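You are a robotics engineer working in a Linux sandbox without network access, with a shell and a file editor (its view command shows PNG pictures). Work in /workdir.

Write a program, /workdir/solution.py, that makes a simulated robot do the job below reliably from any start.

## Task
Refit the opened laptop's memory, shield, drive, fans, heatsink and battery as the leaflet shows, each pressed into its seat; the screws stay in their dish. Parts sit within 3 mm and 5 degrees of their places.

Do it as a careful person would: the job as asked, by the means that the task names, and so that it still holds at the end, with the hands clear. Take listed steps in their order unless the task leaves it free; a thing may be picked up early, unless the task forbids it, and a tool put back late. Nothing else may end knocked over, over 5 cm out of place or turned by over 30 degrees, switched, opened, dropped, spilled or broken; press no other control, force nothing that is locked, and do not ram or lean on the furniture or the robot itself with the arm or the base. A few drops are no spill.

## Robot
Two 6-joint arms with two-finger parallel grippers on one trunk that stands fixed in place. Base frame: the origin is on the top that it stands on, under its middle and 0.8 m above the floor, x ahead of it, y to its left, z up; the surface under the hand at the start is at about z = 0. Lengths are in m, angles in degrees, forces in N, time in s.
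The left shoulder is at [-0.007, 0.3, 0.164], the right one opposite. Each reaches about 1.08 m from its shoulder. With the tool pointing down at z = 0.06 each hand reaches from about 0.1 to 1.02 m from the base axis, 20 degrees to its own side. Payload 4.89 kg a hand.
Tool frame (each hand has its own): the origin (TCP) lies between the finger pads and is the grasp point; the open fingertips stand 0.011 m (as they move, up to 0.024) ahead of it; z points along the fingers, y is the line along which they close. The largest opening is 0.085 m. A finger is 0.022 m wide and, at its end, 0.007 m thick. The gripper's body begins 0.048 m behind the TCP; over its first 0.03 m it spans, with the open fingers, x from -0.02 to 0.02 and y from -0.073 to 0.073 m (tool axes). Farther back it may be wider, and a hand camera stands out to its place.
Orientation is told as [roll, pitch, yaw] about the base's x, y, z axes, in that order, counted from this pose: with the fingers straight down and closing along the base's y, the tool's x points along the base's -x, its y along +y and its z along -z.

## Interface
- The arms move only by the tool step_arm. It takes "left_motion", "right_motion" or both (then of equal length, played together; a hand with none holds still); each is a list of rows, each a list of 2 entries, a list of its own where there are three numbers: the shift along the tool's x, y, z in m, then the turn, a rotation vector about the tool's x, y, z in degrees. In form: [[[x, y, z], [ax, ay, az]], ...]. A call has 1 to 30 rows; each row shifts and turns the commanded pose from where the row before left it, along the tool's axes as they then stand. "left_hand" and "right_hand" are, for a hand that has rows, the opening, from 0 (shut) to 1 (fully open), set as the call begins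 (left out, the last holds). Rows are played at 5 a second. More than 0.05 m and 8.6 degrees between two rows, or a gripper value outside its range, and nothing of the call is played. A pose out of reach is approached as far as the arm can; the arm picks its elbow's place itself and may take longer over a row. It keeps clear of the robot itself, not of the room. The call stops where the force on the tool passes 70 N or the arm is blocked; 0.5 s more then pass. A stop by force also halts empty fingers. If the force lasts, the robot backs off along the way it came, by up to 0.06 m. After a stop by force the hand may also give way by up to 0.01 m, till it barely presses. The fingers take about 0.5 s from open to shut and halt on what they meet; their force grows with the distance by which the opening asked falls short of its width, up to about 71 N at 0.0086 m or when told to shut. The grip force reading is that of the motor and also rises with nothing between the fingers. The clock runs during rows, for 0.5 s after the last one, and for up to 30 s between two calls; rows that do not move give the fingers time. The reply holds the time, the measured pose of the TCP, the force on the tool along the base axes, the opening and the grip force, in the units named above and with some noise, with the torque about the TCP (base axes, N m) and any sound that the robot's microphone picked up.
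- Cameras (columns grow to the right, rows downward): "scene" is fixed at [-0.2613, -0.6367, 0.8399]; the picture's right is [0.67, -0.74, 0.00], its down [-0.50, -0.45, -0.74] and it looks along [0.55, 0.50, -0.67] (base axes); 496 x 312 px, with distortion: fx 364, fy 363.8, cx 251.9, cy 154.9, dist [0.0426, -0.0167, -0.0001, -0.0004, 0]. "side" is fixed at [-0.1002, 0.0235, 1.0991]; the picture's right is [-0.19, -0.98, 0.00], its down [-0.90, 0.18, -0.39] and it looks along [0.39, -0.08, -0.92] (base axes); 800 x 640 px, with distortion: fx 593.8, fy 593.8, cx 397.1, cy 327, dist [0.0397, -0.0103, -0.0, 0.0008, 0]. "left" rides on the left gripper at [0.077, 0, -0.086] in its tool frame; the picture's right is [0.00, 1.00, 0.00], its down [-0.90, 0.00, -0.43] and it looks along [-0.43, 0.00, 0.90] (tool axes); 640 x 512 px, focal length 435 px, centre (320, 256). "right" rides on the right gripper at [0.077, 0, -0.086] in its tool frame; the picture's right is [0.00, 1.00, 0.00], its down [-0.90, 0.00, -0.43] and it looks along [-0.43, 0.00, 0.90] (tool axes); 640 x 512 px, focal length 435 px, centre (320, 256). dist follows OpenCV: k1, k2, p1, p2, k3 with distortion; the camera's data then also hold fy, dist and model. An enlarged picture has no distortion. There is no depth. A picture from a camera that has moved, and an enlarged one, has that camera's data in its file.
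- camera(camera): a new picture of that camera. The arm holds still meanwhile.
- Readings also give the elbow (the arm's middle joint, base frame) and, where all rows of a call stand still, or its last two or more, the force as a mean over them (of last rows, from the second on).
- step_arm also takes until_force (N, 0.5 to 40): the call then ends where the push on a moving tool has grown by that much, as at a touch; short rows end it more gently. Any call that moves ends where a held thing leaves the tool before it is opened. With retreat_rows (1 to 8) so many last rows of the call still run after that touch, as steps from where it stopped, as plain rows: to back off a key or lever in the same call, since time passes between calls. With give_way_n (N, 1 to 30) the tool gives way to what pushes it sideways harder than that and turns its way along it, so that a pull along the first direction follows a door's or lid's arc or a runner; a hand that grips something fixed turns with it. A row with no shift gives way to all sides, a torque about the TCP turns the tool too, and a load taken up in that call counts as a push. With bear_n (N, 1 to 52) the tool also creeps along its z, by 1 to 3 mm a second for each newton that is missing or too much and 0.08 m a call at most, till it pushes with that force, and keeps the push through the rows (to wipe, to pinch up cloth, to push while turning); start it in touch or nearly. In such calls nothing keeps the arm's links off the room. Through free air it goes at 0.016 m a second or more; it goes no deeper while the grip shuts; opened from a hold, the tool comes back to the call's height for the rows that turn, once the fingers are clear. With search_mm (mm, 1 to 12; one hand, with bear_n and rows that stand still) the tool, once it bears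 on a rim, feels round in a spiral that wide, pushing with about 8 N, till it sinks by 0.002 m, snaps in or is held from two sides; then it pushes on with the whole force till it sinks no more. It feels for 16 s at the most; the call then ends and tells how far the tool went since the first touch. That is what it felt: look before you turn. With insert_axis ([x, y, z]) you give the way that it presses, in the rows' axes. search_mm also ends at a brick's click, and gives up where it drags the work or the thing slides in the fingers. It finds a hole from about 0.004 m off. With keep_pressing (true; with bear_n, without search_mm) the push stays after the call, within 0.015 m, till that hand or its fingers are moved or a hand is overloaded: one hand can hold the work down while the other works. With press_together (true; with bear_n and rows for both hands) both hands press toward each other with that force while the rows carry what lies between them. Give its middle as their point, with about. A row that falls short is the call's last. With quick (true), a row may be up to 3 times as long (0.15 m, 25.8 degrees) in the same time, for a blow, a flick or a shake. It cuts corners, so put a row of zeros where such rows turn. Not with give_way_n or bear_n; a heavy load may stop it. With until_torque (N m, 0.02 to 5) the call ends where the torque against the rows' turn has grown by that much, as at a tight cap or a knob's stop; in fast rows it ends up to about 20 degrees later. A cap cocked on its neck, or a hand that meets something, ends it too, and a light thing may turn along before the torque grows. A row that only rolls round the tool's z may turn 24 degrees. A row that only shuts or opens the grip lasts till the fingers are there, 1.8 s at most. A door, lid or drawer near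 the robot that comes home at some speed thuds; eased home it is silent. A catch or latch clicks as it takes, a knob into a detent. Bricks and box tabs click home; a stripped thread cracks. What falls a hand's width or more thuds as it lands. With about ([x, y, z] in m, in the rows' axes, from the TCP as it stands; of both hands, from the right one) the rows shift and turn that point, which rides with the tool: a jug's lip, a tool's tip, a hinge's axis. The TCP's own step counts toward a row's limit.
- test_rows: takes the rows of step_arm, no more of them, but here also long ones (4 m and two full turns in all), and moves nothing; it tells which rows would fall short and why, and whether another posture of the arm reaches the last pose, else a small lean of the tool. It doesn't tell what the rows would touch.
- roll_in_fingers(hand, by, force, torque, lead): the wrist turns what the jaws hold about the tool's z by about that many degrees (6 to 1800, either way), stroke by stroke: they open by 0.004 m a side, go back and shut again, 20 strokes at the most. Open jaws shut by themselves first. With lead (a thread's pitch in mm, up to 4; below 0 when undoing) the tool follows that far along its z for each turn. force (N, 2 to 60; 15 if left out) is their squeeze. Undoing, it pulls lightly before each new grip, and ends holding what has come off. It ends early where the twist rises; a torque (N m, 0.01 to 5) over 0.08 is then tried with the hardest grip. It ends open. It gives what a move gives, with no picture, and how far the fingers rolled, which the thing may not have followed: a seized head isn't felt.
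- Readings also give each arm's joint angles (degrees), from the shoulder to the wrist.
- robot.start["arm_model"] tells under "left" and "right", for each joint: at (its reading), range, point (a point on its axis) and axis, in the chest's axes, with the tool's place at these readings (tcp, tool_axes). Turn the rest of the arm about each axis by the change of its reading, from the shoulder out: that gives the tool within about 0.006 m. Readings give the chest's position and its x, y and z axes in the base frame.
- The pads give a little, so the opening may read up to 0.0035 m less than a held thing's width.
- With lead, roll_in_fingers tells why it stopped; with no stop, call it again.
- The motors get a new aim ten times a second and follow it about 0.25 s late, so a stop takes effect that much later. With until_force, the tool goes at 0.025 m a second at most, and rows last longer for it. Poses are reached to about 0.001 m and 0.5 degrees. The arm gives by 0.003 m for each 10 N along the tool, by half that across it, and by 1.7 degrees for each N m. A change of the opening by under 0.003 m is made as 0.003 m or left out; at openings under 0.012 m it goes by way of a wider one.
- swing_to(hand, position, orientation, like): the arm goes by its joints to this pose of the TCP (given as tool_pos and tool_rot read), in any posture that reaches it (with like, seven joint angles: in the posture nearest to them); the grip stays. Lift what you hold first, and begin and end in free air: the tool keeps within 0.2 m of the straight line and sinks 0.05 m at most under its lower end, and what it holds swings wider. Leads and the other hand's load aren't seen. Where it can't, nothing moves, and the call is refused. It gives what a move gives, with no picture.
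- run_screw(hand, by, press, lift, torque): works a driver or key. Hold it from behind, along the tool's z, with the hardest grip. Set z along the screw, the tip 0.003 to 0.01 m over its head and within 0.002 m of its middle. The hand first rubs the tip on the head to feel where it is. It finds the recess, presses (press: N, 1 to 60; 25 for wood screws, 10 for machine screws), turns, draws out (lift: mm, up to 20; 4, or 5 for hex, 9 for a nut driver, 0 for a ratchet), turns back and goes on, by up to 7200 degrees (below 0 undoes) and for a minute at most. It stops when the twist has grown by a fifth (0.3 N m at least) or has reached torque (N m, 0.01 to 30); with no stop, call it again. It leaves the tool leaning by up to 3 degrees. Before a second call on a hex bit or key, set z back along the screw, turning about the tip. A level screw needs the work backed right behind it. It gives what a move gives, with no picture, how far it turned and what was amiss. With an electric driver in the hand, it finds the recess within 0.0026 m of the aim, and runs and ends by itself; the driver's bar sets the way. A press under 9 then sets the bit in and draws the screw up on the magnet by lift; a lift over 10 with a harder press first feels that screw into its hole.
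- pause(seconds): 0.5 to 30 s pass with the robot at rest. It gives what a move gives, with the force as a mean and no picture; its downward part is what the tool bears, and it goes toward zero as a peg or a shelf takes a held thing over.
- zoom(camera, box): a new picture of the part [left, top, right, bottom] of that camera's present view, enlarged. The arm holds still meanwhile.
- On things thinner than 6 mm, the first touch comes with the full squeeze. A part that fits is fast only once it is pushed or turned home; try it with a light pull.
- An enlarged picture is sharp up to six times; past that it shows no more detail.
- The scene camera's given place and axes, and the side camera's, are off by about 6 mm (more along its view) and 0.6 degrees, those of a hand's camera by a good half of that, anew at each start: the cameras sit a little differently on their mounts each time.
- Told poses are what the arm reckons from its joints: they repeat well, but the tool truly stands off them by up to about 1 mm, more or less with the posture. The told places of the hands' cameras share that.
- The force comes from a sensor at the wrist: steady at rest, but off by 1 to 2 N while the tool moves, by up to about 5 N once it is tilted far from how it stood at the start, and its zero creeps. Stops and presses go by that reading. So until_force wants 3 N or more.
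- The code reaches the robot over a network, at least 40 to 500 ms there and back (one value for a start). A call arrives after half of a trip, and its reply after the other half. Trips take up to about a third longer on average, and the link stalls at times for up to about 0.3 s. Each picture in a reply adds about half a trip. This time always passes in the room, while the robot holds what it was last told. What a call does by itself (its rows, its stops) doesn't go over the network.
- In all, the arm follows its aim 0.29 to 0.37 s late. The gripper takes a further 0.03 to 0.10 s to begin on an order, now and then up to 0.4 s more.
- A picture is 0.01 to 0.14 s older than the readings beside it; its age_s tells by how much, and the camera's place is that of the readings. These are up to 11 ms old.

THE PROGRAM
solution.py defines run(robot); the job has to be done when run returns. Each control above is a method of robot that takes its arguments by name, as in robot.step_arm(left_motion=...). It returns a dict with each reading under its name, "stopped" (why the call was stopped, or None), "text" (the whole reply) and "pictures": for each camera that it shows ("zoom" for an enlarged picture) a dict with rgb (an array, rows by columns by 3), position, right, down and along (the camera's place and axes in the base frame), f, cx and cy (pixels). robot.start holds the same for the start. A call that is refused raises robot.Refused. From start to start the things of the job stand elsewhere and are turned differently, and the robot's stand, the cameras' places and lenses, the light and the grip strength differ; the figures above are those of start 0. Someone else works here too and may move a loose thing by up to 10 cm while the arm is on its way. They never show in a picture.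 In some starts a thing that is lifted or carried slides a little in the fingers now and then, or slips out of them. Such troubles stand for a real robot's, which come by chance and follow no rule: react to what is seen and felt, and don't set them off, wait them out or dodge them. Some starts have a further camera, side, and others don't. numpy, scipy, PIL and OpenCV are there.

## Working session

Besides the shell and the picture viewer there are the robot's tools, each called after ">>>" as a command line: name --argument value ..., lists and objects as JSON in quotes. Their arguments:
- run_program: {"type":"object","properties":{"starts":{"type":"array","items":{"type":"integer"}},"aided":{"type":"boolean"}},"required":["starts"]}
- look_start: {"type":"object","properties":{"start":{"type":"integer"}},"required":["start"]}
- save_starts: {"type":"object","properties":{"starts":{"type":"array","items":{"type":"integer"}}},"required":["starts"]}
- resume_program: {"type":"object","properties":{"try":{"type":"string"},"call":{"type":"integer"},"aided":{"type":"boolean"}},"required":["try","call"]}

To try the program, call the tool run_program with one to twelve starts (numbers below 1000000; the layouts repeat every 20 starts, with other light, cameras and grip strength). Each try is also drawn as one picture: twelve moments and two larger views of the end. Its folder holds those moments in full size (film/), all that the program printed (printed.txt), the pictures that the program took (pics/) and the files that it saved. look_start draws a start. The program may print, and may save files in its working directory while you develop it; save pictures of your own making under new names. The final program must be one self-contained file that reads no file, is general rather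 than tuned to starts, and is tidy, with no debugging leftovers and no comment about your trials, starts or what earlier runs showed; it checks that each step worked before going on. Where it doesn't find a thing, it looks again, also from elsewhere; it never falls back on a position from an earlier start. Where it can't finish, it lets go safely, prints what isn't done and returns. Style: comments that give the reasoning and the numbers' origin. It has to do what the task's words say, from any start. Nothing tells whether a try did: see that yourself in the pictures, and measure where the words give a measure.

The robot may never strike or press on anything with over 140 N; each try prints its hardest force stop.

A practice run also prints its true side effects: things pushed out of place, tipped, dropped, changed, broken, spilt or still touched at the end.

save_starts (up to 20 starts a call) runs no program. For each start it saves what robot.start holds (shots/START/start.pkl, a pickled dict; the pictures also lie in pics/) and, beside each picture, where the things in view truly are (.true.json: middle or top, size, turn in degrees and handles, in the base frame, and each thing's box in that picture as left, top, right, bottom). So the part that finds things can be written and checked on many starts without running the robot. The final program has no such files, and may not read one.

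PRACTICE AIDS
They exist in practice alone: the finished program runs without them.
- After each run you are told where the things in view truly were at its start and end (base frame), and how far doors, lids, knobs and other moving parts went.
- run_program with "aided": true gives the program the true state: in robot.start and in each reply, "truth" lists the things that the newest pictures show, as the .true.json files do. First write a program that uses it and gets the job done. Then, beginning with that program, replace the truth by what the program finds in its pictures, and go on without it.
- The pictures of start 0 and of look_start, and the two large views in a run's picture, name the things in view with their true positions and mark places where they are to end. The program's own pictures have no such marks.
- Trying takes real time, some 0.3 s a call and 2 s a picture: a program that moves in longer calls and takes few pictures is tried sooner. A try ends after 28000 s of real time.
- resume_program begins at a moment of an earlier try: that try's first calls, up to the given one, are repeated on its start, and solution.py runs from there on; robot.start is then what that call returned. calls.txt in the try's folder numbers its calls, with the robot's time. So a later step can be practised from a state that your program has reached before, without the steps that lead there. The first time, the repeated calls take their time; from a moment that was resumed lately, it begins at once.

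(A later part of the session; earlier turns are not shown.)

View /workdir/v/a.png

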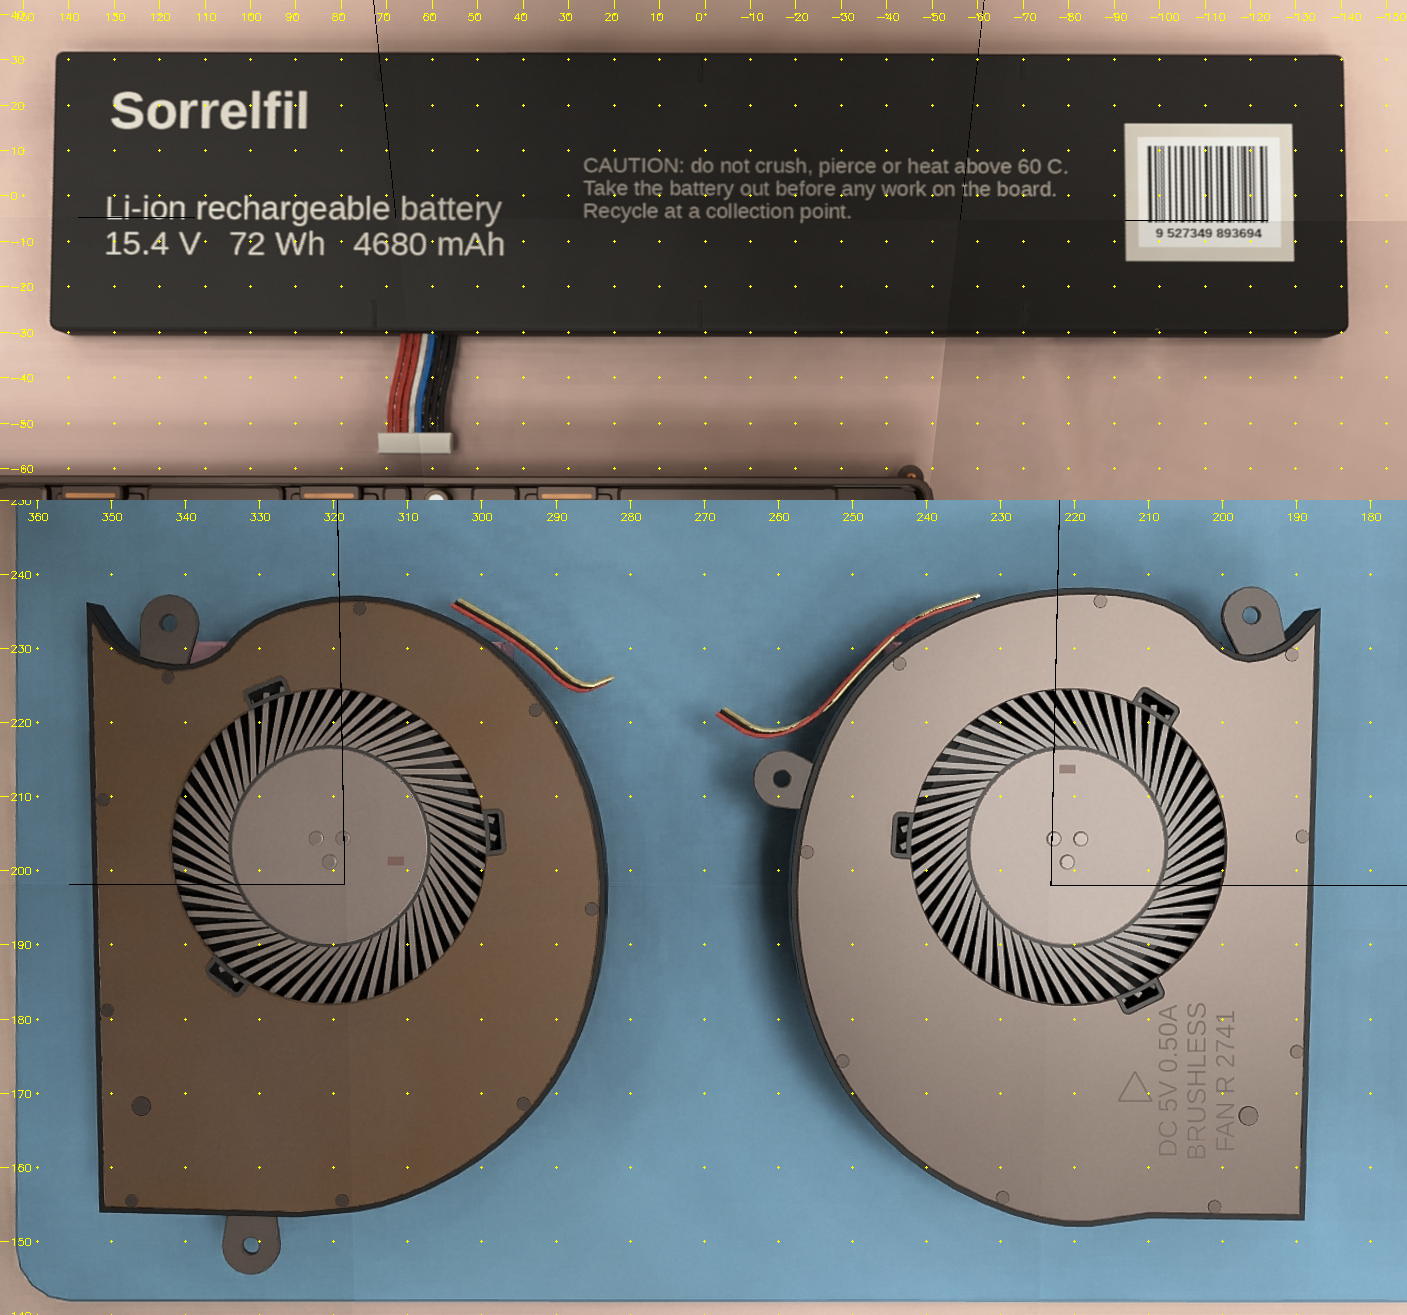

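```bash
cd /workdir && ls && cat src/m0.py
```

```text
ba.py
ba_bat.pkl
ba_lap.pkl
ba_parts.pkl
e1.py
e10.py
e11.py
e12.py
e13.py
e14.py
e2.py
e3.py
e4.py
e5.py
e6.py
e7.py
e8.py
e9.py
hm.py
mk1.py
mk2.py
mk3.py
mont.py
olib.py
pics
rm.py
runs
shots
solution.py
src
start0
tab.py
v
xlib.py
import numpy as np, cv2, pickle, os, sys, time
from scipy.spatial.transform import Rotation
np.set_printoptions(precision=4, suppress=True, linewidth=160)
UP = np.array([0., 0., 1.])
STILL = [[0, 0, 0], [0, 0, 0]]
class Trouble(Exception): pass
def attitude(yaw, lean=0., roll=0.):
    return Rotation.from_euler('xyz', [roll, lean, yaw], degrees=True).as_matrix() * [-1, 1, -1]
def wrap(a): return (a + 180) % 360 - 180
def tip_ahead(w):
    return np.sqrt(0.055 ** 2 - (w / 2 - 0.006) ** 2) - 0.0307
class Link:
    def __init__(self, robot):
        self.robot, self.now, self.snaps = robot, robot.start, 0
        self.shots = {}
    def call(self, name, **kw):
        self.now = {**self.now, **getattr(self.robot, name)(**kw)}
        self.snaps += self.now['text'].count('snap')
        return self.now
class Arm:
    def __init__(self, link, name):
        self.link, self.name = link, name
        self.side = 1 if name == 'left' else -1
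        start = link.robot.start
        self.base = np.add(start['chest position'], start['arm_model'][name]['point'][0])
    def read(self, what): return self.link.now[self.name + '_' + what]
    @property
    def position(self): return np.array(self.read('tool_pos'), float)
    @property
    def axes(self):
        roll, lean, yaw = self.read('tool_rot')
        return attitude(yaw, lean, roll)
    @property
    def tip(self): return self.position + self.axes[:, 2] * tip_ahead(self.read('grip_width'))
    def posture(self, p, R):
        w = p - 0.242 * R[:, 2] - self.base
        r = np.hypot(w[0], w[1])
        h = np.arctan2(w[1], w[0]) + self.side * np.arcsin(min(1, 0.134 / r))
        link = np.cross(R[:, 2], [-np.sin(h), np.cos(h), 0])
        w = w - 0.1 * link / np.linalg.norm(link)
        out = w[0] * np.cos(h) + w[1] * np.sin(h)
        return np.degrees(h), np.hypot(out, w[2]) if out > 0.05 else 0.
    def unwound(self, yaw, p, R):
        h = self.posture(p, R)[0]
        return h + wrap(yaw - h)
    def play(self, poses, width=None, **kw):
        p0, R0 = self.position, self.axes
        rows = []
        for p, R in poses:
            rows.append([(R0.T @ (p - p0)).tolist(), Rotation.from_matrix(R0.T @ R).as_rotvec(degrees=True).tolist()])
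            p0, R0 = p, R
        return self.rows(rows, width, **kw)
    def rows(self, rows, width=None, **kw):
        if width is not None: kw[self.name + '_hand'] = float(np.clip(width / 0.085, 0, 1))
        for i in range(0, len(rows), 30):
            r = self.link.call('step_arm', **{self.name + '_motion': rows[i:i + 30]}, **kw)
            if r['stopped']: return r['stopped']
    def line(self, p, yaw, lean, step):
        p0, (roll0, lean0, yaw0) = self.position, self.read('tool_rot')
        yaw0 = self.unwound(yaw0, p0, self.axes); yaw = self.unwound(yaw, p, attitude(yaw, lean))
        a, b = np.r_[p0, yaw0, lean0, roll0], np.r_[p, yaw, lean, 0]
        n = int(max(np.linalg.norm(p - p0) / step, np.linalg.norm((b - a)[3:]) / min(7, 300 * step))) + 1
        poses = []
        for s in np.linspace(a, b, n + 1)[1:]:
            q, R = s[:3], attitude(*s[3:])
            out = (q - self.base) * [1, 1, 0]
            while self.posture(q, R)[1] < 0.165:
                q = q + 0.002 * out / np.linalg.norm(out)
            poses.append((q, R))
        return poses
    def move(self, p, yaw, lean=0., width=None, step=0.03, **kw):
        return self.play(self.line(np.array(p, float), yaw, lean, step), width, **kw)
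    def exact(self, p, yaw, lean=0.):
        for i in range(4):
            R = self.axes
            shift = np.round((p - self.position) / 0.00105) * 0.001
            turn = np.round(Rotation.from_matrix(attitude(yaw, lean) @ R.T).as_rotvec(degrees=True) / 0.55) * 0.5
            if not (shift.any() or turn.any()): break
            self.rows([[(R.T @ shift).tolist(), (R.T @ turn).tolist()]])
        return i
    def shift(self, d, step=0.01, width=None, **kw):
        n = int(np.ceil(np.linalg.norm(d) / step - 1e-6))
        return self.rows([[(self.axes.T @ d / n).tolist(), [0, 0, 0]]] * n, width, **kw)
    def fingers(self, width): return self.rows([STILL] * 3, width)
    def around(self, r, a, z):
        a = np.radians(a)
        return np.array([self.base[0] + r * np.cos(a), self.base[1] + r * np.sin(a), z])
    def arc(self, to):
        d = self.position - self.base
        a0 = np.degrees(np.arctan2(d[1], d[0]))
        self.move(self.around(0.3, a0, self.position[2]), self.read('tool_rot')[2])
        self.move(self.around(0.3, a0, 0.28), a0)
        n = int(abs(to - a0) / 7) + 1
        self.play([(self.around(0.3, a, 0.28), attitude(a)) for a in np.linspace(a0, to, n + 1)[1:]])
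    def park(self):
        self.arc(125 * self.side); self.move(self.around(0.45, 130 * self.side, 0.28), 130 * self.side)
    def unpark(self):
        self.arc(-20 * self.side)
    def retreat(self):
        d = self.position[0] - 0.34
        if d > 0: self.shift(np.array([-d, self.side * 0.4 * d, 0]), 0.02)
    # development helpers
    def show(self, tag=''):
        l = self.link.now
        print(tag, 't', l['time_s'], 'tip', (self.tip*1000).round(1), self.read('tool_rot'), 'F', self.read('contact_force'), 'T', self.read('torque'), 'w', self.read('grip_width'), self.read('grasp_force'),
              [n[:50] if n.startswith('stopped in') else n for n in l['text'].split('\n') if not n.startswith(('time_s','left','right','chest','stops so','head'))])
    def look(self, name, names=(), box=None):
        r = self.link.call('camera', camera=self.name) if box is None else self.link.call('zoom', camera=self.name, box=box)
        self.link.shots[name] = dict(r['pictures'][self.name if box is None else 'zoom'], truth=r.get('truth'), reading={k: v for k, v in r.items() if k not in ('pictures', 'truth')})
        for t in r.get('truth') or []:
            if t['name'] in names: print('   truth', t['name'], t.get('centre'), t.get('yaw'), t.get('tilt'), t.get('foot_top_z'))
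def save(link):
    pickle.dump(link.shots, open('shots.pkl', 'wb'))
    for k, p in link.shots.items(): cv2.imwrite('x_'+k.replace(' ','_')+'.png', p['rgb'][..., ::-1])
def tcp(T, yaw, lean, w):
    """TCP that puts the lowest corner of the fingertips at height T[2], the pads' middle over T"""
    R = attitude(yaw, lean)
    return np.array(T, float) + UP*0.011*abs(np.sin(np.radians(lean))) - R[:, 2]*tip_ahead(w)
def pick(a, T, yaw, lean, w, wopen, name, squeeze=0.006):
    p = tcp(T, yaw, lean, w)
    a.move(p+UP*0.06, yaw, lean, wopen); a.exact(p+UP*0.06, yaw, lean); a.look(name+'_above', [name])
    a.move(p+UP*0.012, yaw, lean, step=0.015); print('exact', a.exact(p+UP*0.012, yaw, lean))
    a.move(p, yaw, lean, step=0.003, until_force=5); a.show('down')
    a.fingers(w-0.0005); a.show('close'); a.fingers(max(0, w-squeeze)); a.show('grip')
    a.shift(UP*0.01, 0.003); a.shift(UP*0.025); a.rows([STILL]*3); a.show('lifted')
    a.look(name+'_held', [name])
def place(a, xy, yaw, lean, w, name, z=0.024, wopen=None):
    p = tcp([*xy, z], yaw, lean, w)
    a.move(p*[1,1,0]+UP*a.position[2], yaw, lean, step=0.02); a.move(p, yaw, lean, step=0.01); print('exact', a.exact(p, yaw, lean)); a.show('hover')
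    a.look(name+'_hover', [name, 'opened laptop'])
    a.shift(-UP*(z-0.004), 0.0008, until_force=3.5); a.show('touch')
    a.look(name+'_touch', [name])
    a.fingers(wopen or w+0.005); a.show('open')
    a.shift(UP*0.04)
    a.look(name+'_free', [name])
def press(a, xy, yaw, lean, name, z=0.024, forces=(15, 30, 50), axis=False):
    p = tcp([*xy, z], yaw, lean, 0)
    a.move(p+UP*0.02, yaw, lean, 0.0); a.move(p, yaw, lean, step=0.01); a.exact(p, yaw, lean)
    a.shift(-UP*(z-0.004), 0.001, until_force=3.5); a.show('ptouch')
    kw = dict(insert_axis=(a.axes.T@-UP).tolist()) if axis else {}
    for f in forces:
        a.rows([STILL]*8, bear_n=f, **kw); a.show('bear %d'%f)
    a.shift(UP*0.02, 0.005)
    a.shift(-UP*0.03, 0.001, until_force=3.5); a.show('after')
    a.shift(UP*0.04); a.fingers(0.085)
    a.look(name+'_pressed', [name, 'opened laptop'])
def LA(x, y): return np.array([0.30+x/1000-0.0003, -0.30+y/1000+0.0012])
def PA(x, y, z): return [x/1000, (y-0.9)/1000, z/1000]
def resumed(robot, name):
    k = Link(robot)
    a = Arm.__new__(Arm); a.link, a.name, a.side = k, name, 1 if name == 'left' else -1
    a.base = np.array([0.06, 0.42*a.side, 0.164]); a.rows([STILL])
    return k, a

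CAM = np.array([0.077, 0, -0.086]); ALONG = np.array([-0.43, 0, 0.903])
def aim(P, R, dist, v=170):
    d = ALONG + np.array([-0.903,0,-0.43])*(v-256)/435.1
    d /= np.linalg.norm(d)
    return np.array(P) - R @ (CAM + d*dist)
def tiles(a, name, k=3, rows=(0,1), cols=(0,1,2)):
    w, hh = 640/k, 512/k
    a.look(name)
    for i in rows:
        for j in cols:
            a.look('%s_%d%d'%(name,i,j), box=[round(j*w), round(i*hh), round((j+1)*w), round((i+1)*hh)])
```

```bash
cd /workdir && cat olib.py ba.py mk1.py mont.py; ls runs v | head -100
```

```text
import numpy as np, cv2, pickle
from xlib import *
def ortho(p, x0, x1, y0, y1, z, res):
    """top view as seen from the robot: up is +x, left is +y"""
    xs = x1 - (np.arange(round((x1-x0)/res))+.5)*res
    ys = y1 - (np.arange(round((y1-y0)/res))+.5)*res
    P = np.stack(np.broadcast_arrays(xs[:,None], ys[None,:], np.array(z)), -1)
    uv = proj(p, P).astype(np.float32) - 0.5
    im = cv2.remap(p['rgb'], uv[...,0], uv[...,1], cv2.INTER_LINEAR)
    h,w = p['rgb'].shape[:2]
    wt = np.clip(np.minimum(np.minimum(uv[...,0], w-1-uv[...,0]), np.minimum(uv[...,1], h-1-uv[...,1])), 0, 40)
    return im, wt
def mosaic(ps, *a):
    acc = 0; W = 1e-6
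    for p in ps:
        im, wt = ortho(p, *a); acc = acc + im*wt[...,None]; W = W + wt
    return (acc/W[...,None]).astype(np.uint8)
def grid(im, x1, y1, res, step=0.01, ox=0, oy=0):
    im = im.copy(); h,w = im.shape[:2]
    k = np.floor((x1-ox)/step)
    while (x1-ox-k*step)/res < h:
        v = int(round((x1-ox-k*step)/res)); cv2.line(im,(0,v),(8,v),(255,255,0),1); cv2.putText(im,'%d'%round(k*step*1000),(10,v+4),0,0.35,(255,255,0),1)
        j = np.floor((y1-oy)/step)
        while (y1-oy-j*step)/res < w:
            u = int(round((y1-oy-j*step)/res)); cv2.circle(im,(u,v),1,(255,255,0),-1); j-=1
        k -= 1
    j = np.floor((y1-oy)/step)
    while (y1-oy-j*step)/res < w:
        u = int(round((y1-oy-j*step)/res)); cv2.line(im,(u,0),(u,8),(255,255,0),1); cv2.putText(im,'%d'%round(j*step*1000),(u-10,20),0,0.35,(255,255,0),1); j-=1
    return im
def sv(f, im): cv2.imwrite(f, np.ascontiguousarray(im[...,::-1]) if im.ndim==3 else im)
from olib import *
from scipy.optimize import least_squares
from scipy.spatial import cKDTree
import sys
def camR(p):
    M = np.stack([p['right'],p['down'],p['along']],1); u,_,vt=np.linalg.svd(M); return u@vt
def fix(p, c, d=np.zeros(6)):
    R = camR(p); q = dict(p)
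    q['position'] = p['position'] + R@c[:3] + d[:3]
    R = Rot.from_rotvec(d[3:]).as_matrix()@R@Rot.from_rotvec(c[3:]).as_matrix()
    q['right'],q['down'],q['along'] = R.T
    return q
def ba(path, views, z0):
    S = pickle.load(open(path,'rb')); sift = cv2.SIFT_create(contrastThreshold=0.02, enable_precise_upscale=True)
    F = {}
    for v in views:
        N=[];D=[]
        for k,p in S.items():
            if not k.startswith(v+'_'): continue
            kp,de = sift.detectAndCompute(cv2.cvtColor(p['rgb'],cv2.COLOR_RGB2GRAY),None)
            if de is None: continue
            uv=np.array([q.pt for q in kp])+.5; ok=np.array([q.size<12 for q in kp])
            N.append(((uv-[p['cx'],p['cy']])/p['f'])[ok]);D.append(de[ok])
        N=np.vstack(N);D=np.vstack(D);p=S[v+'_00']
        d=np.c_[N,np.ones(len(N))]@camR(p).T; G=p['position']+d*((z0-p['position'][2])/d[:,2])[:,None]
        F[v]=(N,D,G,p)
    M=[]
    for i,a in enumerate(views):
        for j,b in enumerate(views):
            if j<=i: continue
            m=cv2.BFMatcher().knnMatch(F[a][1],F[b][1],k=2)
            m=[q[0] for q in m if q[0].distance<0.7*q[1].distance and np.linalg.norm(F[a][2][q[0].queryIdx]-F[b][2][q[0].trainIdx])<0.02]
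            if len(m)>10: M.append((i,j,F[a][0][[q.queryIdx for q in m]],F[b][0][[q.trainIdx for q in m]]))
    print([(i,j,len(a)) for i,j,a,b in M])
    def geo(x):
        cams=[fix(F[v][3],x[:6],x[6+6*i:12+6*i]) for i,v in enumerate(views)]; r=[];P=[]
        for i,j,a,b in M:
            da=np.c_[a,np.ones(len(a))]@camR(cams[i]).T; db=np.c_[b,np.ones(len(b))]@camR(cams[j]).T
            n=np.cross(da,db); nn=np.linalg.norm(n,axis=1); t=cams[j]['position']-cams[i]['position']
            r.append(n@t/nn); s=np.einsum('ij,ij->i',np.cross(t,db),n)/nn**2; P.append(np.c_[cams[i]['position']+da*s[:,None], nn])
        return np.concatenate(r),np.vstack(P)
    def res(x):
        r=geo(x)[0]/fs
        return np.r_[np.sign(r)*np.sqrt(np.log1p(r*r))*0.3, (x[6:].reshape(-1,6)/np.array([2e-4]*3+[4e-4]*3)).ravel()]
    x=np.zeros(6+6*len(views))
    for fs in (3e-3,5e-4,1e-4): x=least_squares(res,x,x_scale=1e-3,max_nfev=25).x
    r,P=geo(x); print('cal',x[:3]*1e3,np.degrees(x[3:6]),'med res mm',np.median(abs(r))*1e3)
    print(np.c_[x[6:].reshape(-1,6)[:,:3]*1e3,np.degrees(x[6:].reshape(-1,6)[:,3:])])
    out={k:fix(p,x[:6],x[6+6*views.index(k.split('_')[0]):][:6]) for k,p in S.items() if k.split('_')[0] in views}
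    return out,P[(abs(r)<1e-4)&(P[:,3]>0.25)][:,:3],x
if __name__=='__main__':
    pickle.dump(ba('runs/014_start12/shots.pkl',list('abcdefg'),0.009),open('ba_lap.pkl','wb'))
    pickle.dump(ba('runs/015_start4/shots.pkl',list('abcdiefg'),0.017),open('ba_parts.pkl','wb'))
from ba import *
C,P,x=pickle.load(open('ba_lap.pkl','rb'))
print(sorted(C))
ps=[C[k] for k in C if k[0] in 'ab' and '_' in k]
im=mosaic(ps,0.35-0.135,0.35+0.135,0.05-0.19,0.05+0.19,0.0098,0.00028)
sv('v/a.png',grid(im,0.35+0.135,0.05+0.19,0.00028,0.01,0.35,0.05))
C,P,x=pickle.load(open('ba_parts.pkl','rb'))
print(sorted(C))
ps=[C[k] for k in C if k[0] in 'b' and '_' in k]
im=mosaic(ps,0.135,0.405,-0.015,0.365,0.018,0.00028)
sv('v/b.png',grid(im,0.405,0.365,0.00028,0.01))
import sys,cv2,numpy as np
def mont(files,out,cols,w=None,labels=None):
    ims=[cv2.imread(f) if isinstance(f,str) else f for f in files]
    if w: ims=[cv2.resize(i,(w,int(i.shape[0]*w/i.shape[1])),interpolation=cv2.INTER_AREA if w<i.shape[1] else cv2.INTER_CUBIC) for i in ims]
    H=max(i.shape[0] for i in ims);W=max(i.shape[1] for i in ims)
    rows=(len(ims)+cols-1)//cols
    M=np.zeros((rows*H,cols*W,3),np.uint8)
    for k,i in enumerate(ims):
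        if i.ndim==2: i=cv2.cvtColor(i,cv2.COLOR_GRAY2BGR)
        i=i.copy()
        if labels: cv2.putText(i,str(labels[k]),(4,16),0,0.55,(0,255,255),2)
        M[k//cols*H:k//cols*H+i.shape[0],k%cols*W:k%cols*W+i.shape[1]]=i
    cv2.imwrite(out,M)
if __name__=='__main__':
    mont(sys.argv[4:],sys.argv[1],int(sys.argv[2]),int(sys.argv[3]) or None,[f.split('/')[-1][:-4] for f in sys.argv[4:]])
runs:
002_start1
003_start4
004_start4
005_start4
006_start12
007_start4
008_start4
009_start4
010_start4
011_start4
012_start4
013_start4
014_start12
015_start4
016_start4
017_start4
018_start4
019_start4
020_start4
021_start4
022_start4
023_start4

v:
a.png
b.png
c.png
```

```bash
cd /workdir && python3 mk1.py && cat xlib.py && cat shots/4/pics/*left*.true.json | head -c 5000
```

```text
['a', 'a_00', 'a_01', 'a_02', 'a_10', 'a_11', 'a_12', 'b', 'b_00', 'b_01', 'b_02', 'b_10', 'b_11', 'b_12', 'c', 'c_00', 'c_01', 'c_02', 'c_10', 'c_11', 'c_12', 'd', 'd_00', 'd_01', 'd_02', 'd_10', 'd_11', 'd_12', 'e', 'e_00', 'e_01', 'e_02', 'e_10', 'e_11', 'e_12', 'f', 'f_00', 'f_01', 'f_02', 'f_10', 'f_11', 'f_12', 'g', 'g_00', 'g_01', 'g_02', 'g_10', 'g_11', 'g_12']
['a', 'a_00', 'a_01', 'a_02', 'a_10', 'a_11', 'a_12', 'b', 'b_00', 'b_01', 'b_02', 'b_10', 'b_11', 'b_12', 'c', 'c_00', 'c_01', 'c_02', 'c_10', 'c_11', 'c_12', 'd', 'd_00', 'd_01', 'd_02', 'd_10', 'd_11', 'd_12', 'e', 'e_00', 'e_01', 'e_02', 'e_10', 'e_11', 'e_12', 'f', 'f_00', 'f_01', 'f_02', 'f_10', 'f_11', 'f_12', 'g', 'g_00', 'g_01', 'g_02', 'g_10', 'g_11', 'g_12', 'i', 'i_00', 'i_01', 'i_02', 'i_10', 'i_11', 'i_12']
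import numpy as np, cv2, pickle, os, sys, time
from scipy.spatial.transform import Rotation as Rot
np.set_printoptions(precision=4, suppress=True, linewidth=160)
R0 = np.diag([-1., 1., -1.])
def ori(roll=0, pitch=0, yaw=0):
    return Rot.from_euler('xyz', [roll, pitch, yaw], degrees=True).as_matrix() @ R0
class X:
    def __init__(s, robot):
        s.r = robot; s.last = robot.start; s.n = 0; s.shots = {}
    def pose(s, h):
        return np.array(s.last[h+'_tool_pos'], float), ori(*s.last[h+'_tool_rot'])
    def rows(s, h, p, R, step=0.04, turn=8):
        p0, Ra = s.pose(h)
        rv = Rot.from_matrix(Ra.T @ R).as_rotvec()
        d = np.array(p) - p0
        n = max(1, int(np.ceil(max(np.linalg.norm(d)/step, np.degrees(np.linalg.norm(rv))/turn))))
        out = []
        for i in range(n):
            Ri = Ra @ Rot.from_rotvec(rv*i/n).as_matrix()
            out.append([(Ri.T @ d/n).tolist(), np.degrees(rv/n).tolist()])
        return out
    def step(s, h, rows, grip=None, **kw):
        for i in range(0, len(rows), 30):
            a = {h+'_motion': rows[i:i+30]}
            if grip is not None: a[h+'_hand'] = float(grip)
            s.last = s.r.step_arm(**a, **kw)
            if s.last['stopped']:
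                print('STOP', s.last['stopped']); break
        return s.last
    def go(s, h, p, R=None, grip=None, step=0.04, turn=8, **kw):
        if R is None: R = s.pose(h)[1]
        return s.step(h, s.rows(h, p, R, step, turn), grip, **kw)
    def show(s, h, tag=''):
        l = s.last
        print(tag, 't', l['time_s'], h, l[h+'_tool_pos'], l[h+'_tool_rot'], 'F', l[h+'_contact_force'], 'T', l[h+'_torque'], 'w', l[h+'_grip_width'], l[h+'_grasp_force'], 'stop', l['stopped'], [x for x in l['text'].split('\n') if 'sound' in x or 'hear' in x])
    def pic(s, cam, name, box=None):
        r = s.r.camera(camera=cam) if box is None else s.r.zoom(camera=cam, box=[int(b) for b in box])
        p = r['pictures'][cam if box is None else 'zoom']
        s.shots[name] = dict(p, truth=r.get('truth'), reading={k: v for k, v in r.items() if k not in ('pictures', 'truth')})
        return p
    def save(s):
        pickle.dump(s.shots, open('shots.pkl', 'wb'))
        for k, p in s.shots.items():
            cv2.imwrite('x_'+k+'.png', p['rgb'][..., ::-1])
def proj(p, P):
    d = np.asarray(P, float) - p['position']
    z = d @ p['along']
    return np.stack([p['cx'] + p['f']*(d @ p['right'])/z, p['cy'] + p['f']*(d @ p['down'])/z], -1)
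CAM = np.array([0.077, 0, -0.086]); ALONG = np.array([-0.43, 0, 0.903])
def lookpose(P, R, dist):
    return np.array(P) - R @ (CAM + ALONG*dist)
def zoomat(x, h, name, P, k=6):
    p, R = x.pose(h)
    c = dict(position=p+R@CAM, along=R@ALONG, right=R[:,1], down=R@np.array([-0.903,0,-0.43]), f=435.1, cx=320, cy=256)
    u, v = proj(c, P)
    w, hh = 640/k, 512/k
    u = np.clip(u, w/2, 640-w/2); v = np.clip(v, hh/2, 512-hh/2)
    return x.pic(h, name, [round(u-w/2), round(v-hh/2), round(u+w/2), round(v+hh/2)])
def touch(x, h, zmin, f=3.5, step=0.001, grip=None):
    p, R = x.pose(h)
    n = int(np.ceil((p[2]-zmin)/step))
    rows = [[(R.T@np.array([0,0,-step])).tolist(), [0,0,0]]]*n
    for i in range(0, n, 30):
        x.last = x.r.step_arm(**{h+'_motion': rows[i:i+30]}, until_force=f)
        if x.last['stopped']: break
    return x.last
def still(x, h, grip=None, n=2):
    return x.step(h, [[[0,0,0],[0,0,0]]]*n, grip)
def fk(model, q, chest=np.array([0,0,0.164])):
    R = np.eye(3); t = np.zeros(3); pts = []
    for a0, a, pt, ax in zip(model['at'], q, model['point'], model['axis']):
        pt = np.array(pt); ax = np.array(ax, float)
        pts.append(R@pt+t+chest)
        if not ax.any(): continue
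        Ri = Rot.from_rotvec(ax/np.linalg.norm(ax)*np.radians(a-a0)).as_matrix()
        t = t + R@(pt - Ri@pt); R = R@Ri
    return R@np.array(model['tcp'])+t+chest, R@np.array(model['tool_axes']).T, np.array(pts)
def rpy(R):
    return Rot.from_matrix(R@R0).as_euler('xyz', degrees=True)
def tip(w):
    return 0.0243 - (0.055-np.sqrt(0.055**2-(w/2-0.006)**2))
def swing(x, h, q):
    p, R, _ = fk(x.r.start['arm_model'][h], q)
    x.last = x.r.swing_to(hand=h, position=p.tolist(), orientation=rpy(R).tolist(), like=list(q))
    print('swing', h, x.last[h+'_joint angles'], x.last[h+'_tool_pos'], x.last['stopped'])
def park(x, h):
    for j1 in (-50, -100, -150):
        swing(x, h, [j1, 0, 0, 105, 105, 90, 0])
def tr(x, *names):
    for t in x.last.get('truth') or []:
        if any(n in t['name'] for n in names): print('   truth', t['name'], t.get('centre'), t.get('yaw'), t.get('tilt'), t.get('foot_top_z'))
def note(x):
    known = ('time_s','left','right','chest','head')
    return [l for l in x.last['text'].split('\n') if not l.startswith(known)]
def show(s, h, tag=''):
    l = s.last
    print(tag, 't', l['time_s'], l[h+'_tool_pos'], l[h+'_tool_rot'], 'F', l[h+'_contact_force'], 'T', l[h+'_torque'], 'w', l[h+'_grip_width'], l[h+'_grasp_force'], [n[:60] if n.startswith('stopped in') else n for n in note(s)])
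X.show = show
def vmove(x, h, dz, n=1, **kw):
    p, R = x.pose(h)
    return x.step(h, [[(R.T@np.array([0,0,dz/n])).tolist(), [0,0,0]]]*n, **kw)
def look(x, h, name, box=None, names=()):
    p = x.pic(h, name, box)
    for t in x.shots[name]['truth'] or []:
        if any(n == t['name'] for n in names): print('   truth', t['name'], t.get('centre'), t.get('yaw'), t.get('tilt'), t.get('foot_top_z'))
def retreat(x):
    for h,s in (('left',1),('right',-1)):
        p,R = x.pose(h)
        if p[0] > 0.36:
            d = p[0]-0.34
            x.go(h, p+np.array([-d, s*0.4*d, 0]), R)
def park(x, h):
    s = -1
    swing(x, h, [-60, -15, 0, 125, 110, 90, 0])
    swing(x, h, [-150, -5, 0, 120, 115, 90, 0])
def tiles(x, h, name, k=3, rows=(0,1), cols=(0,1,2)):
    w, hh = 640/k, 512/k
    x.pic(h, name)
    for i in rows:
        for j in cols:
            x.pic(h, '%s_%d%d'%(name,i,j), [round(j*w), round(i*hh), round((j+1)*w), round((i+1)*hh)])
def aim(P, R, dist, v=170):
    d = ALONG + np.array([-0.903,0,-0.43])*(v-256)/435.1
    d /= np.linalg.norm(d)
    return np.array(P) - R @ (CAM + d*dist)
def safe_go(x, h, p, R, grip=None):
    x.go(h, p, R, grip); x.go(h, p, R); x.show(h)
def save_only(x):
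    pickle.dump(x.shots, open('shots.pkl', 'wb'))
def tgo(x, h, T, R, w, grip=None, **kw):
    """put the middle between the fingertips (at opening w) at T"""
    return x.go(h, np.array(T, float) - R[:, 2]*tip(w), R, grip, **kw)
def tipz(x, h):
    p, R = x.pose(h)
    return (p + R[:, 2]*tip(x.last[h+'_grip_width']))*1000
def pick(x, h, T, R, w, wopen, squeeze=0.006, name=None):
    T = np.array(T, float)
    tgo(x, h, T+[0,0,0.05], R, w, wopen/0.085); tgo(x, h, T+[0,0,0.015], R, w, step=0.02)
    tgo(x, h, T, R, w, step=0.004, until_force=6); x.show(h, 'down')
    still(x, h, (w-0.0005)/0.085, 4); still(x, h, max(0, w-squeeze)/0.085, 4); x.show(h, 'grip'); print('   tip', tipz(x, h))
    vmove(x, h, 0.01, 3); vmove(x, h, 0.035, 3); still(x, h, n=3); x.show(h, 'lifted')
    if name: look(x, h, name+'_held', names=[name])
def place(x, h, xy, R, w, name, z=0.022, wopen=None):
    tgo(x, h, [*xy, 0.055], R, w, step=0.02); tgo(x, h, [*xy, z], R, w, step=0.01);  tgo(x, h, [*xy, z], R, w); x.show(h, 'hover')
    look(x, h, name+'_hover', names=[name])
    touch(x, h, 0.015, step=0.0007); x.show(h, 'touch'); print('   tip', tipz(x, h))
    look(x, h, name+'_touch', names=[name])
    still(x, h, min(1, (wopen or w+0.005)/0.085), 4); x.show(h, 'open')
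    vmove(x, h, 0.03, 4)
    look(x, h, name+'_free', names=[name])
def press(x, h, xy, R, name, z=0.025, forces=(15, 30, 50)):
    tgo(x, h, [*xy, 0.04], R, 0.0, 0.0); still(x, h, 0.0, 2); tgo(x, h, [*xy, z], R, 0.0, step=0.01)
    touch(x, h, 0.025); x.show(h, 'ptouch'); print('   tip', tipz(x, h))
    for f in forces:
        x.last = x.r.step_arm(**{h+'_motion': [[[0,0,0],[0,0,0]]]*8}, bear_n=f); x.show(h, 'bear %d'%f)
    vmove(x, h, 0.02, 4); 
    touch(x, h, 0.025); print('   tip after', tipz(x, h))
    vmove(x, h, 0.04, 4); still(x, h, 1, 3)
    look(x, h, name+'_pressed', names=[name])
def LA(x, y): return np.array([0.30+x/1000-0.0003, -0.30+y/1000+0.0012])
{"time_s": 0.0, "things": [{"name": "memory module", "centre": [0.235, 0.12, 0.016], "size": [0.067, 0.03, 0.003], "yaw": -90.0, "tilt": 0, "foot_top_z": [0.015, 0.018]}, {"name": "memory shield", "centre": [0.17, 0.12, 0.013], "size": [0.074, 0.043, 0.004], "yaw": -90.0, "tilt": 0, "foot_top_z": [0.011, 0.015]}, {"name": "teal ssd", "centre": [0.203, 0.025, 0.016], "size": [0.08, 0.022, 0.002], "yaw": 0.0, "tilt": 0, "foot_top_z": [0.015, 0.017]}, {"name": "brown cooling fan", "centre": [0.191, 0.317, 0.018], "size": [0.071, 0.091, 0.006], "yaw": -90.0, "tilt": 0, "foot_top_z": [0.015, 0.021]}, {"name": "black cooling fan", "centre": [0.195, 0.227, 0.018], "size": [0.081, 0.086, 0.006], "yaw": -90.0, "tilt": 0, "foot_top_z": [0.015, 0.021]}, {"name": "heatsink", "centre": [0.342, 0.181, 0.016], "size": [0.353, 0.113, 0.007], "yaw": -90.0, "tilt": 1, "foot_top_z": [0.01, 0.022], "box": [228, 20, 640, 168]}, {"name": "laptop battery", "centre": [0.474, -0.43, 0.005], "size": [0.284, 0.088, 0.006], "yaw": -90.0, "tilt": 2, "foot_top_z": [0.0, 0.009]}, {"name": "keyboard ribbon cable", "centre": [0.338, -0.314,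 0.009], "handles": [[0.32, -0.314, 0.011]], "moves": "turns", "axis": [0.0, 1.0, 0.0], "pivot": [0.362, -0.314, 0.009], "now": -0.0, "shut_open": [0.0, 50.0]}, {"name": "sensor ribbon cable", "centre": [0.327, -0.35, 0.01], "handles": [[0.32, -0.35, 0.011]], "moves": "turns", "axis": [0.0, 1.0, 0.0], "pivot": [0.34, -0.35, 0.009], "now": -0.0, "shut_open": [0.0, 50.0]}, {"name": "backlight ribbon cable", "centre": [0.326, -0.339, 0.01], "handles": [[0.32, -0.339, 0.011]], "moves": "turns", "axis": [0.0, 1.0, 0.0], "pivot": [0.338, -0.339, 0.009], "now": -0.0, "shut_open": [0.0, 50.0]}, {"name": "usb board ribbon cable", "centre": [0.331, -0.38, 0.009], "handles": [[0.319, -0.379, 0.011]], "moves": "turns", "axis": [0.0, 1.0, 0.0], "pivot": [0.354, -0.386, 0.009], "now": -0.0, "shut_open": [0.0, 50.0]}, {"name": "red antenna lead", "centre": [0.362, -0.503, 0.045], "handles": [[0.372, -0.503, 0.049]], "moves": "turns", "axis": [0.61, 0.79, 0.0], "pivot": [0.323, -0.476, 0.016], "now": 150.0, "shut_open": [0.0, 150.0]}, {"name": "touchpad ribbon cable", "centre": [0.338, -0.276, 0.009], "handles": [[0.32, -0.276, 0.011]], "moves": "turns", "axis": [0.0, 1.0, 0.0], "pivot": [0.361, -0.276, 0.009], "now": -0.0, "shut_open": [0.0, 50.0]}, {"name": "keyboard connector latch", "centre": [0.314, -0.314, 0.012], "handles": [[0.316, -0.314, 0.012]], "moves": "turns", "axis": [0.0, -1.0, 0.0], "pivot": [0.313, -0.314, 0.012], "now": -0.0, "shut_open": [0.0, 90.0]}, {"name": "laptop lid", "centre": [0.299, -0.3, 0.003], "handles": [[0.424, -0.3, 0.003]], "moves": "turns", "axis": [0.0, 1.0, 0.0], "pivot": [0.175, -0.3, 0.006], "now": -0.0, "shut_open": [0.0, 135.0], "box": [65, 0, 108, 190]}, {"name": "opened laptop", "centre": [0.298, -0.3, 0.012], "size": [0.359, 0.253, 0.01], "yaw":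 -90.0, "tilt": 0, "foot_top_z": [0.007, 0.016], "box": [0, 0, 105, 195]}]}
```

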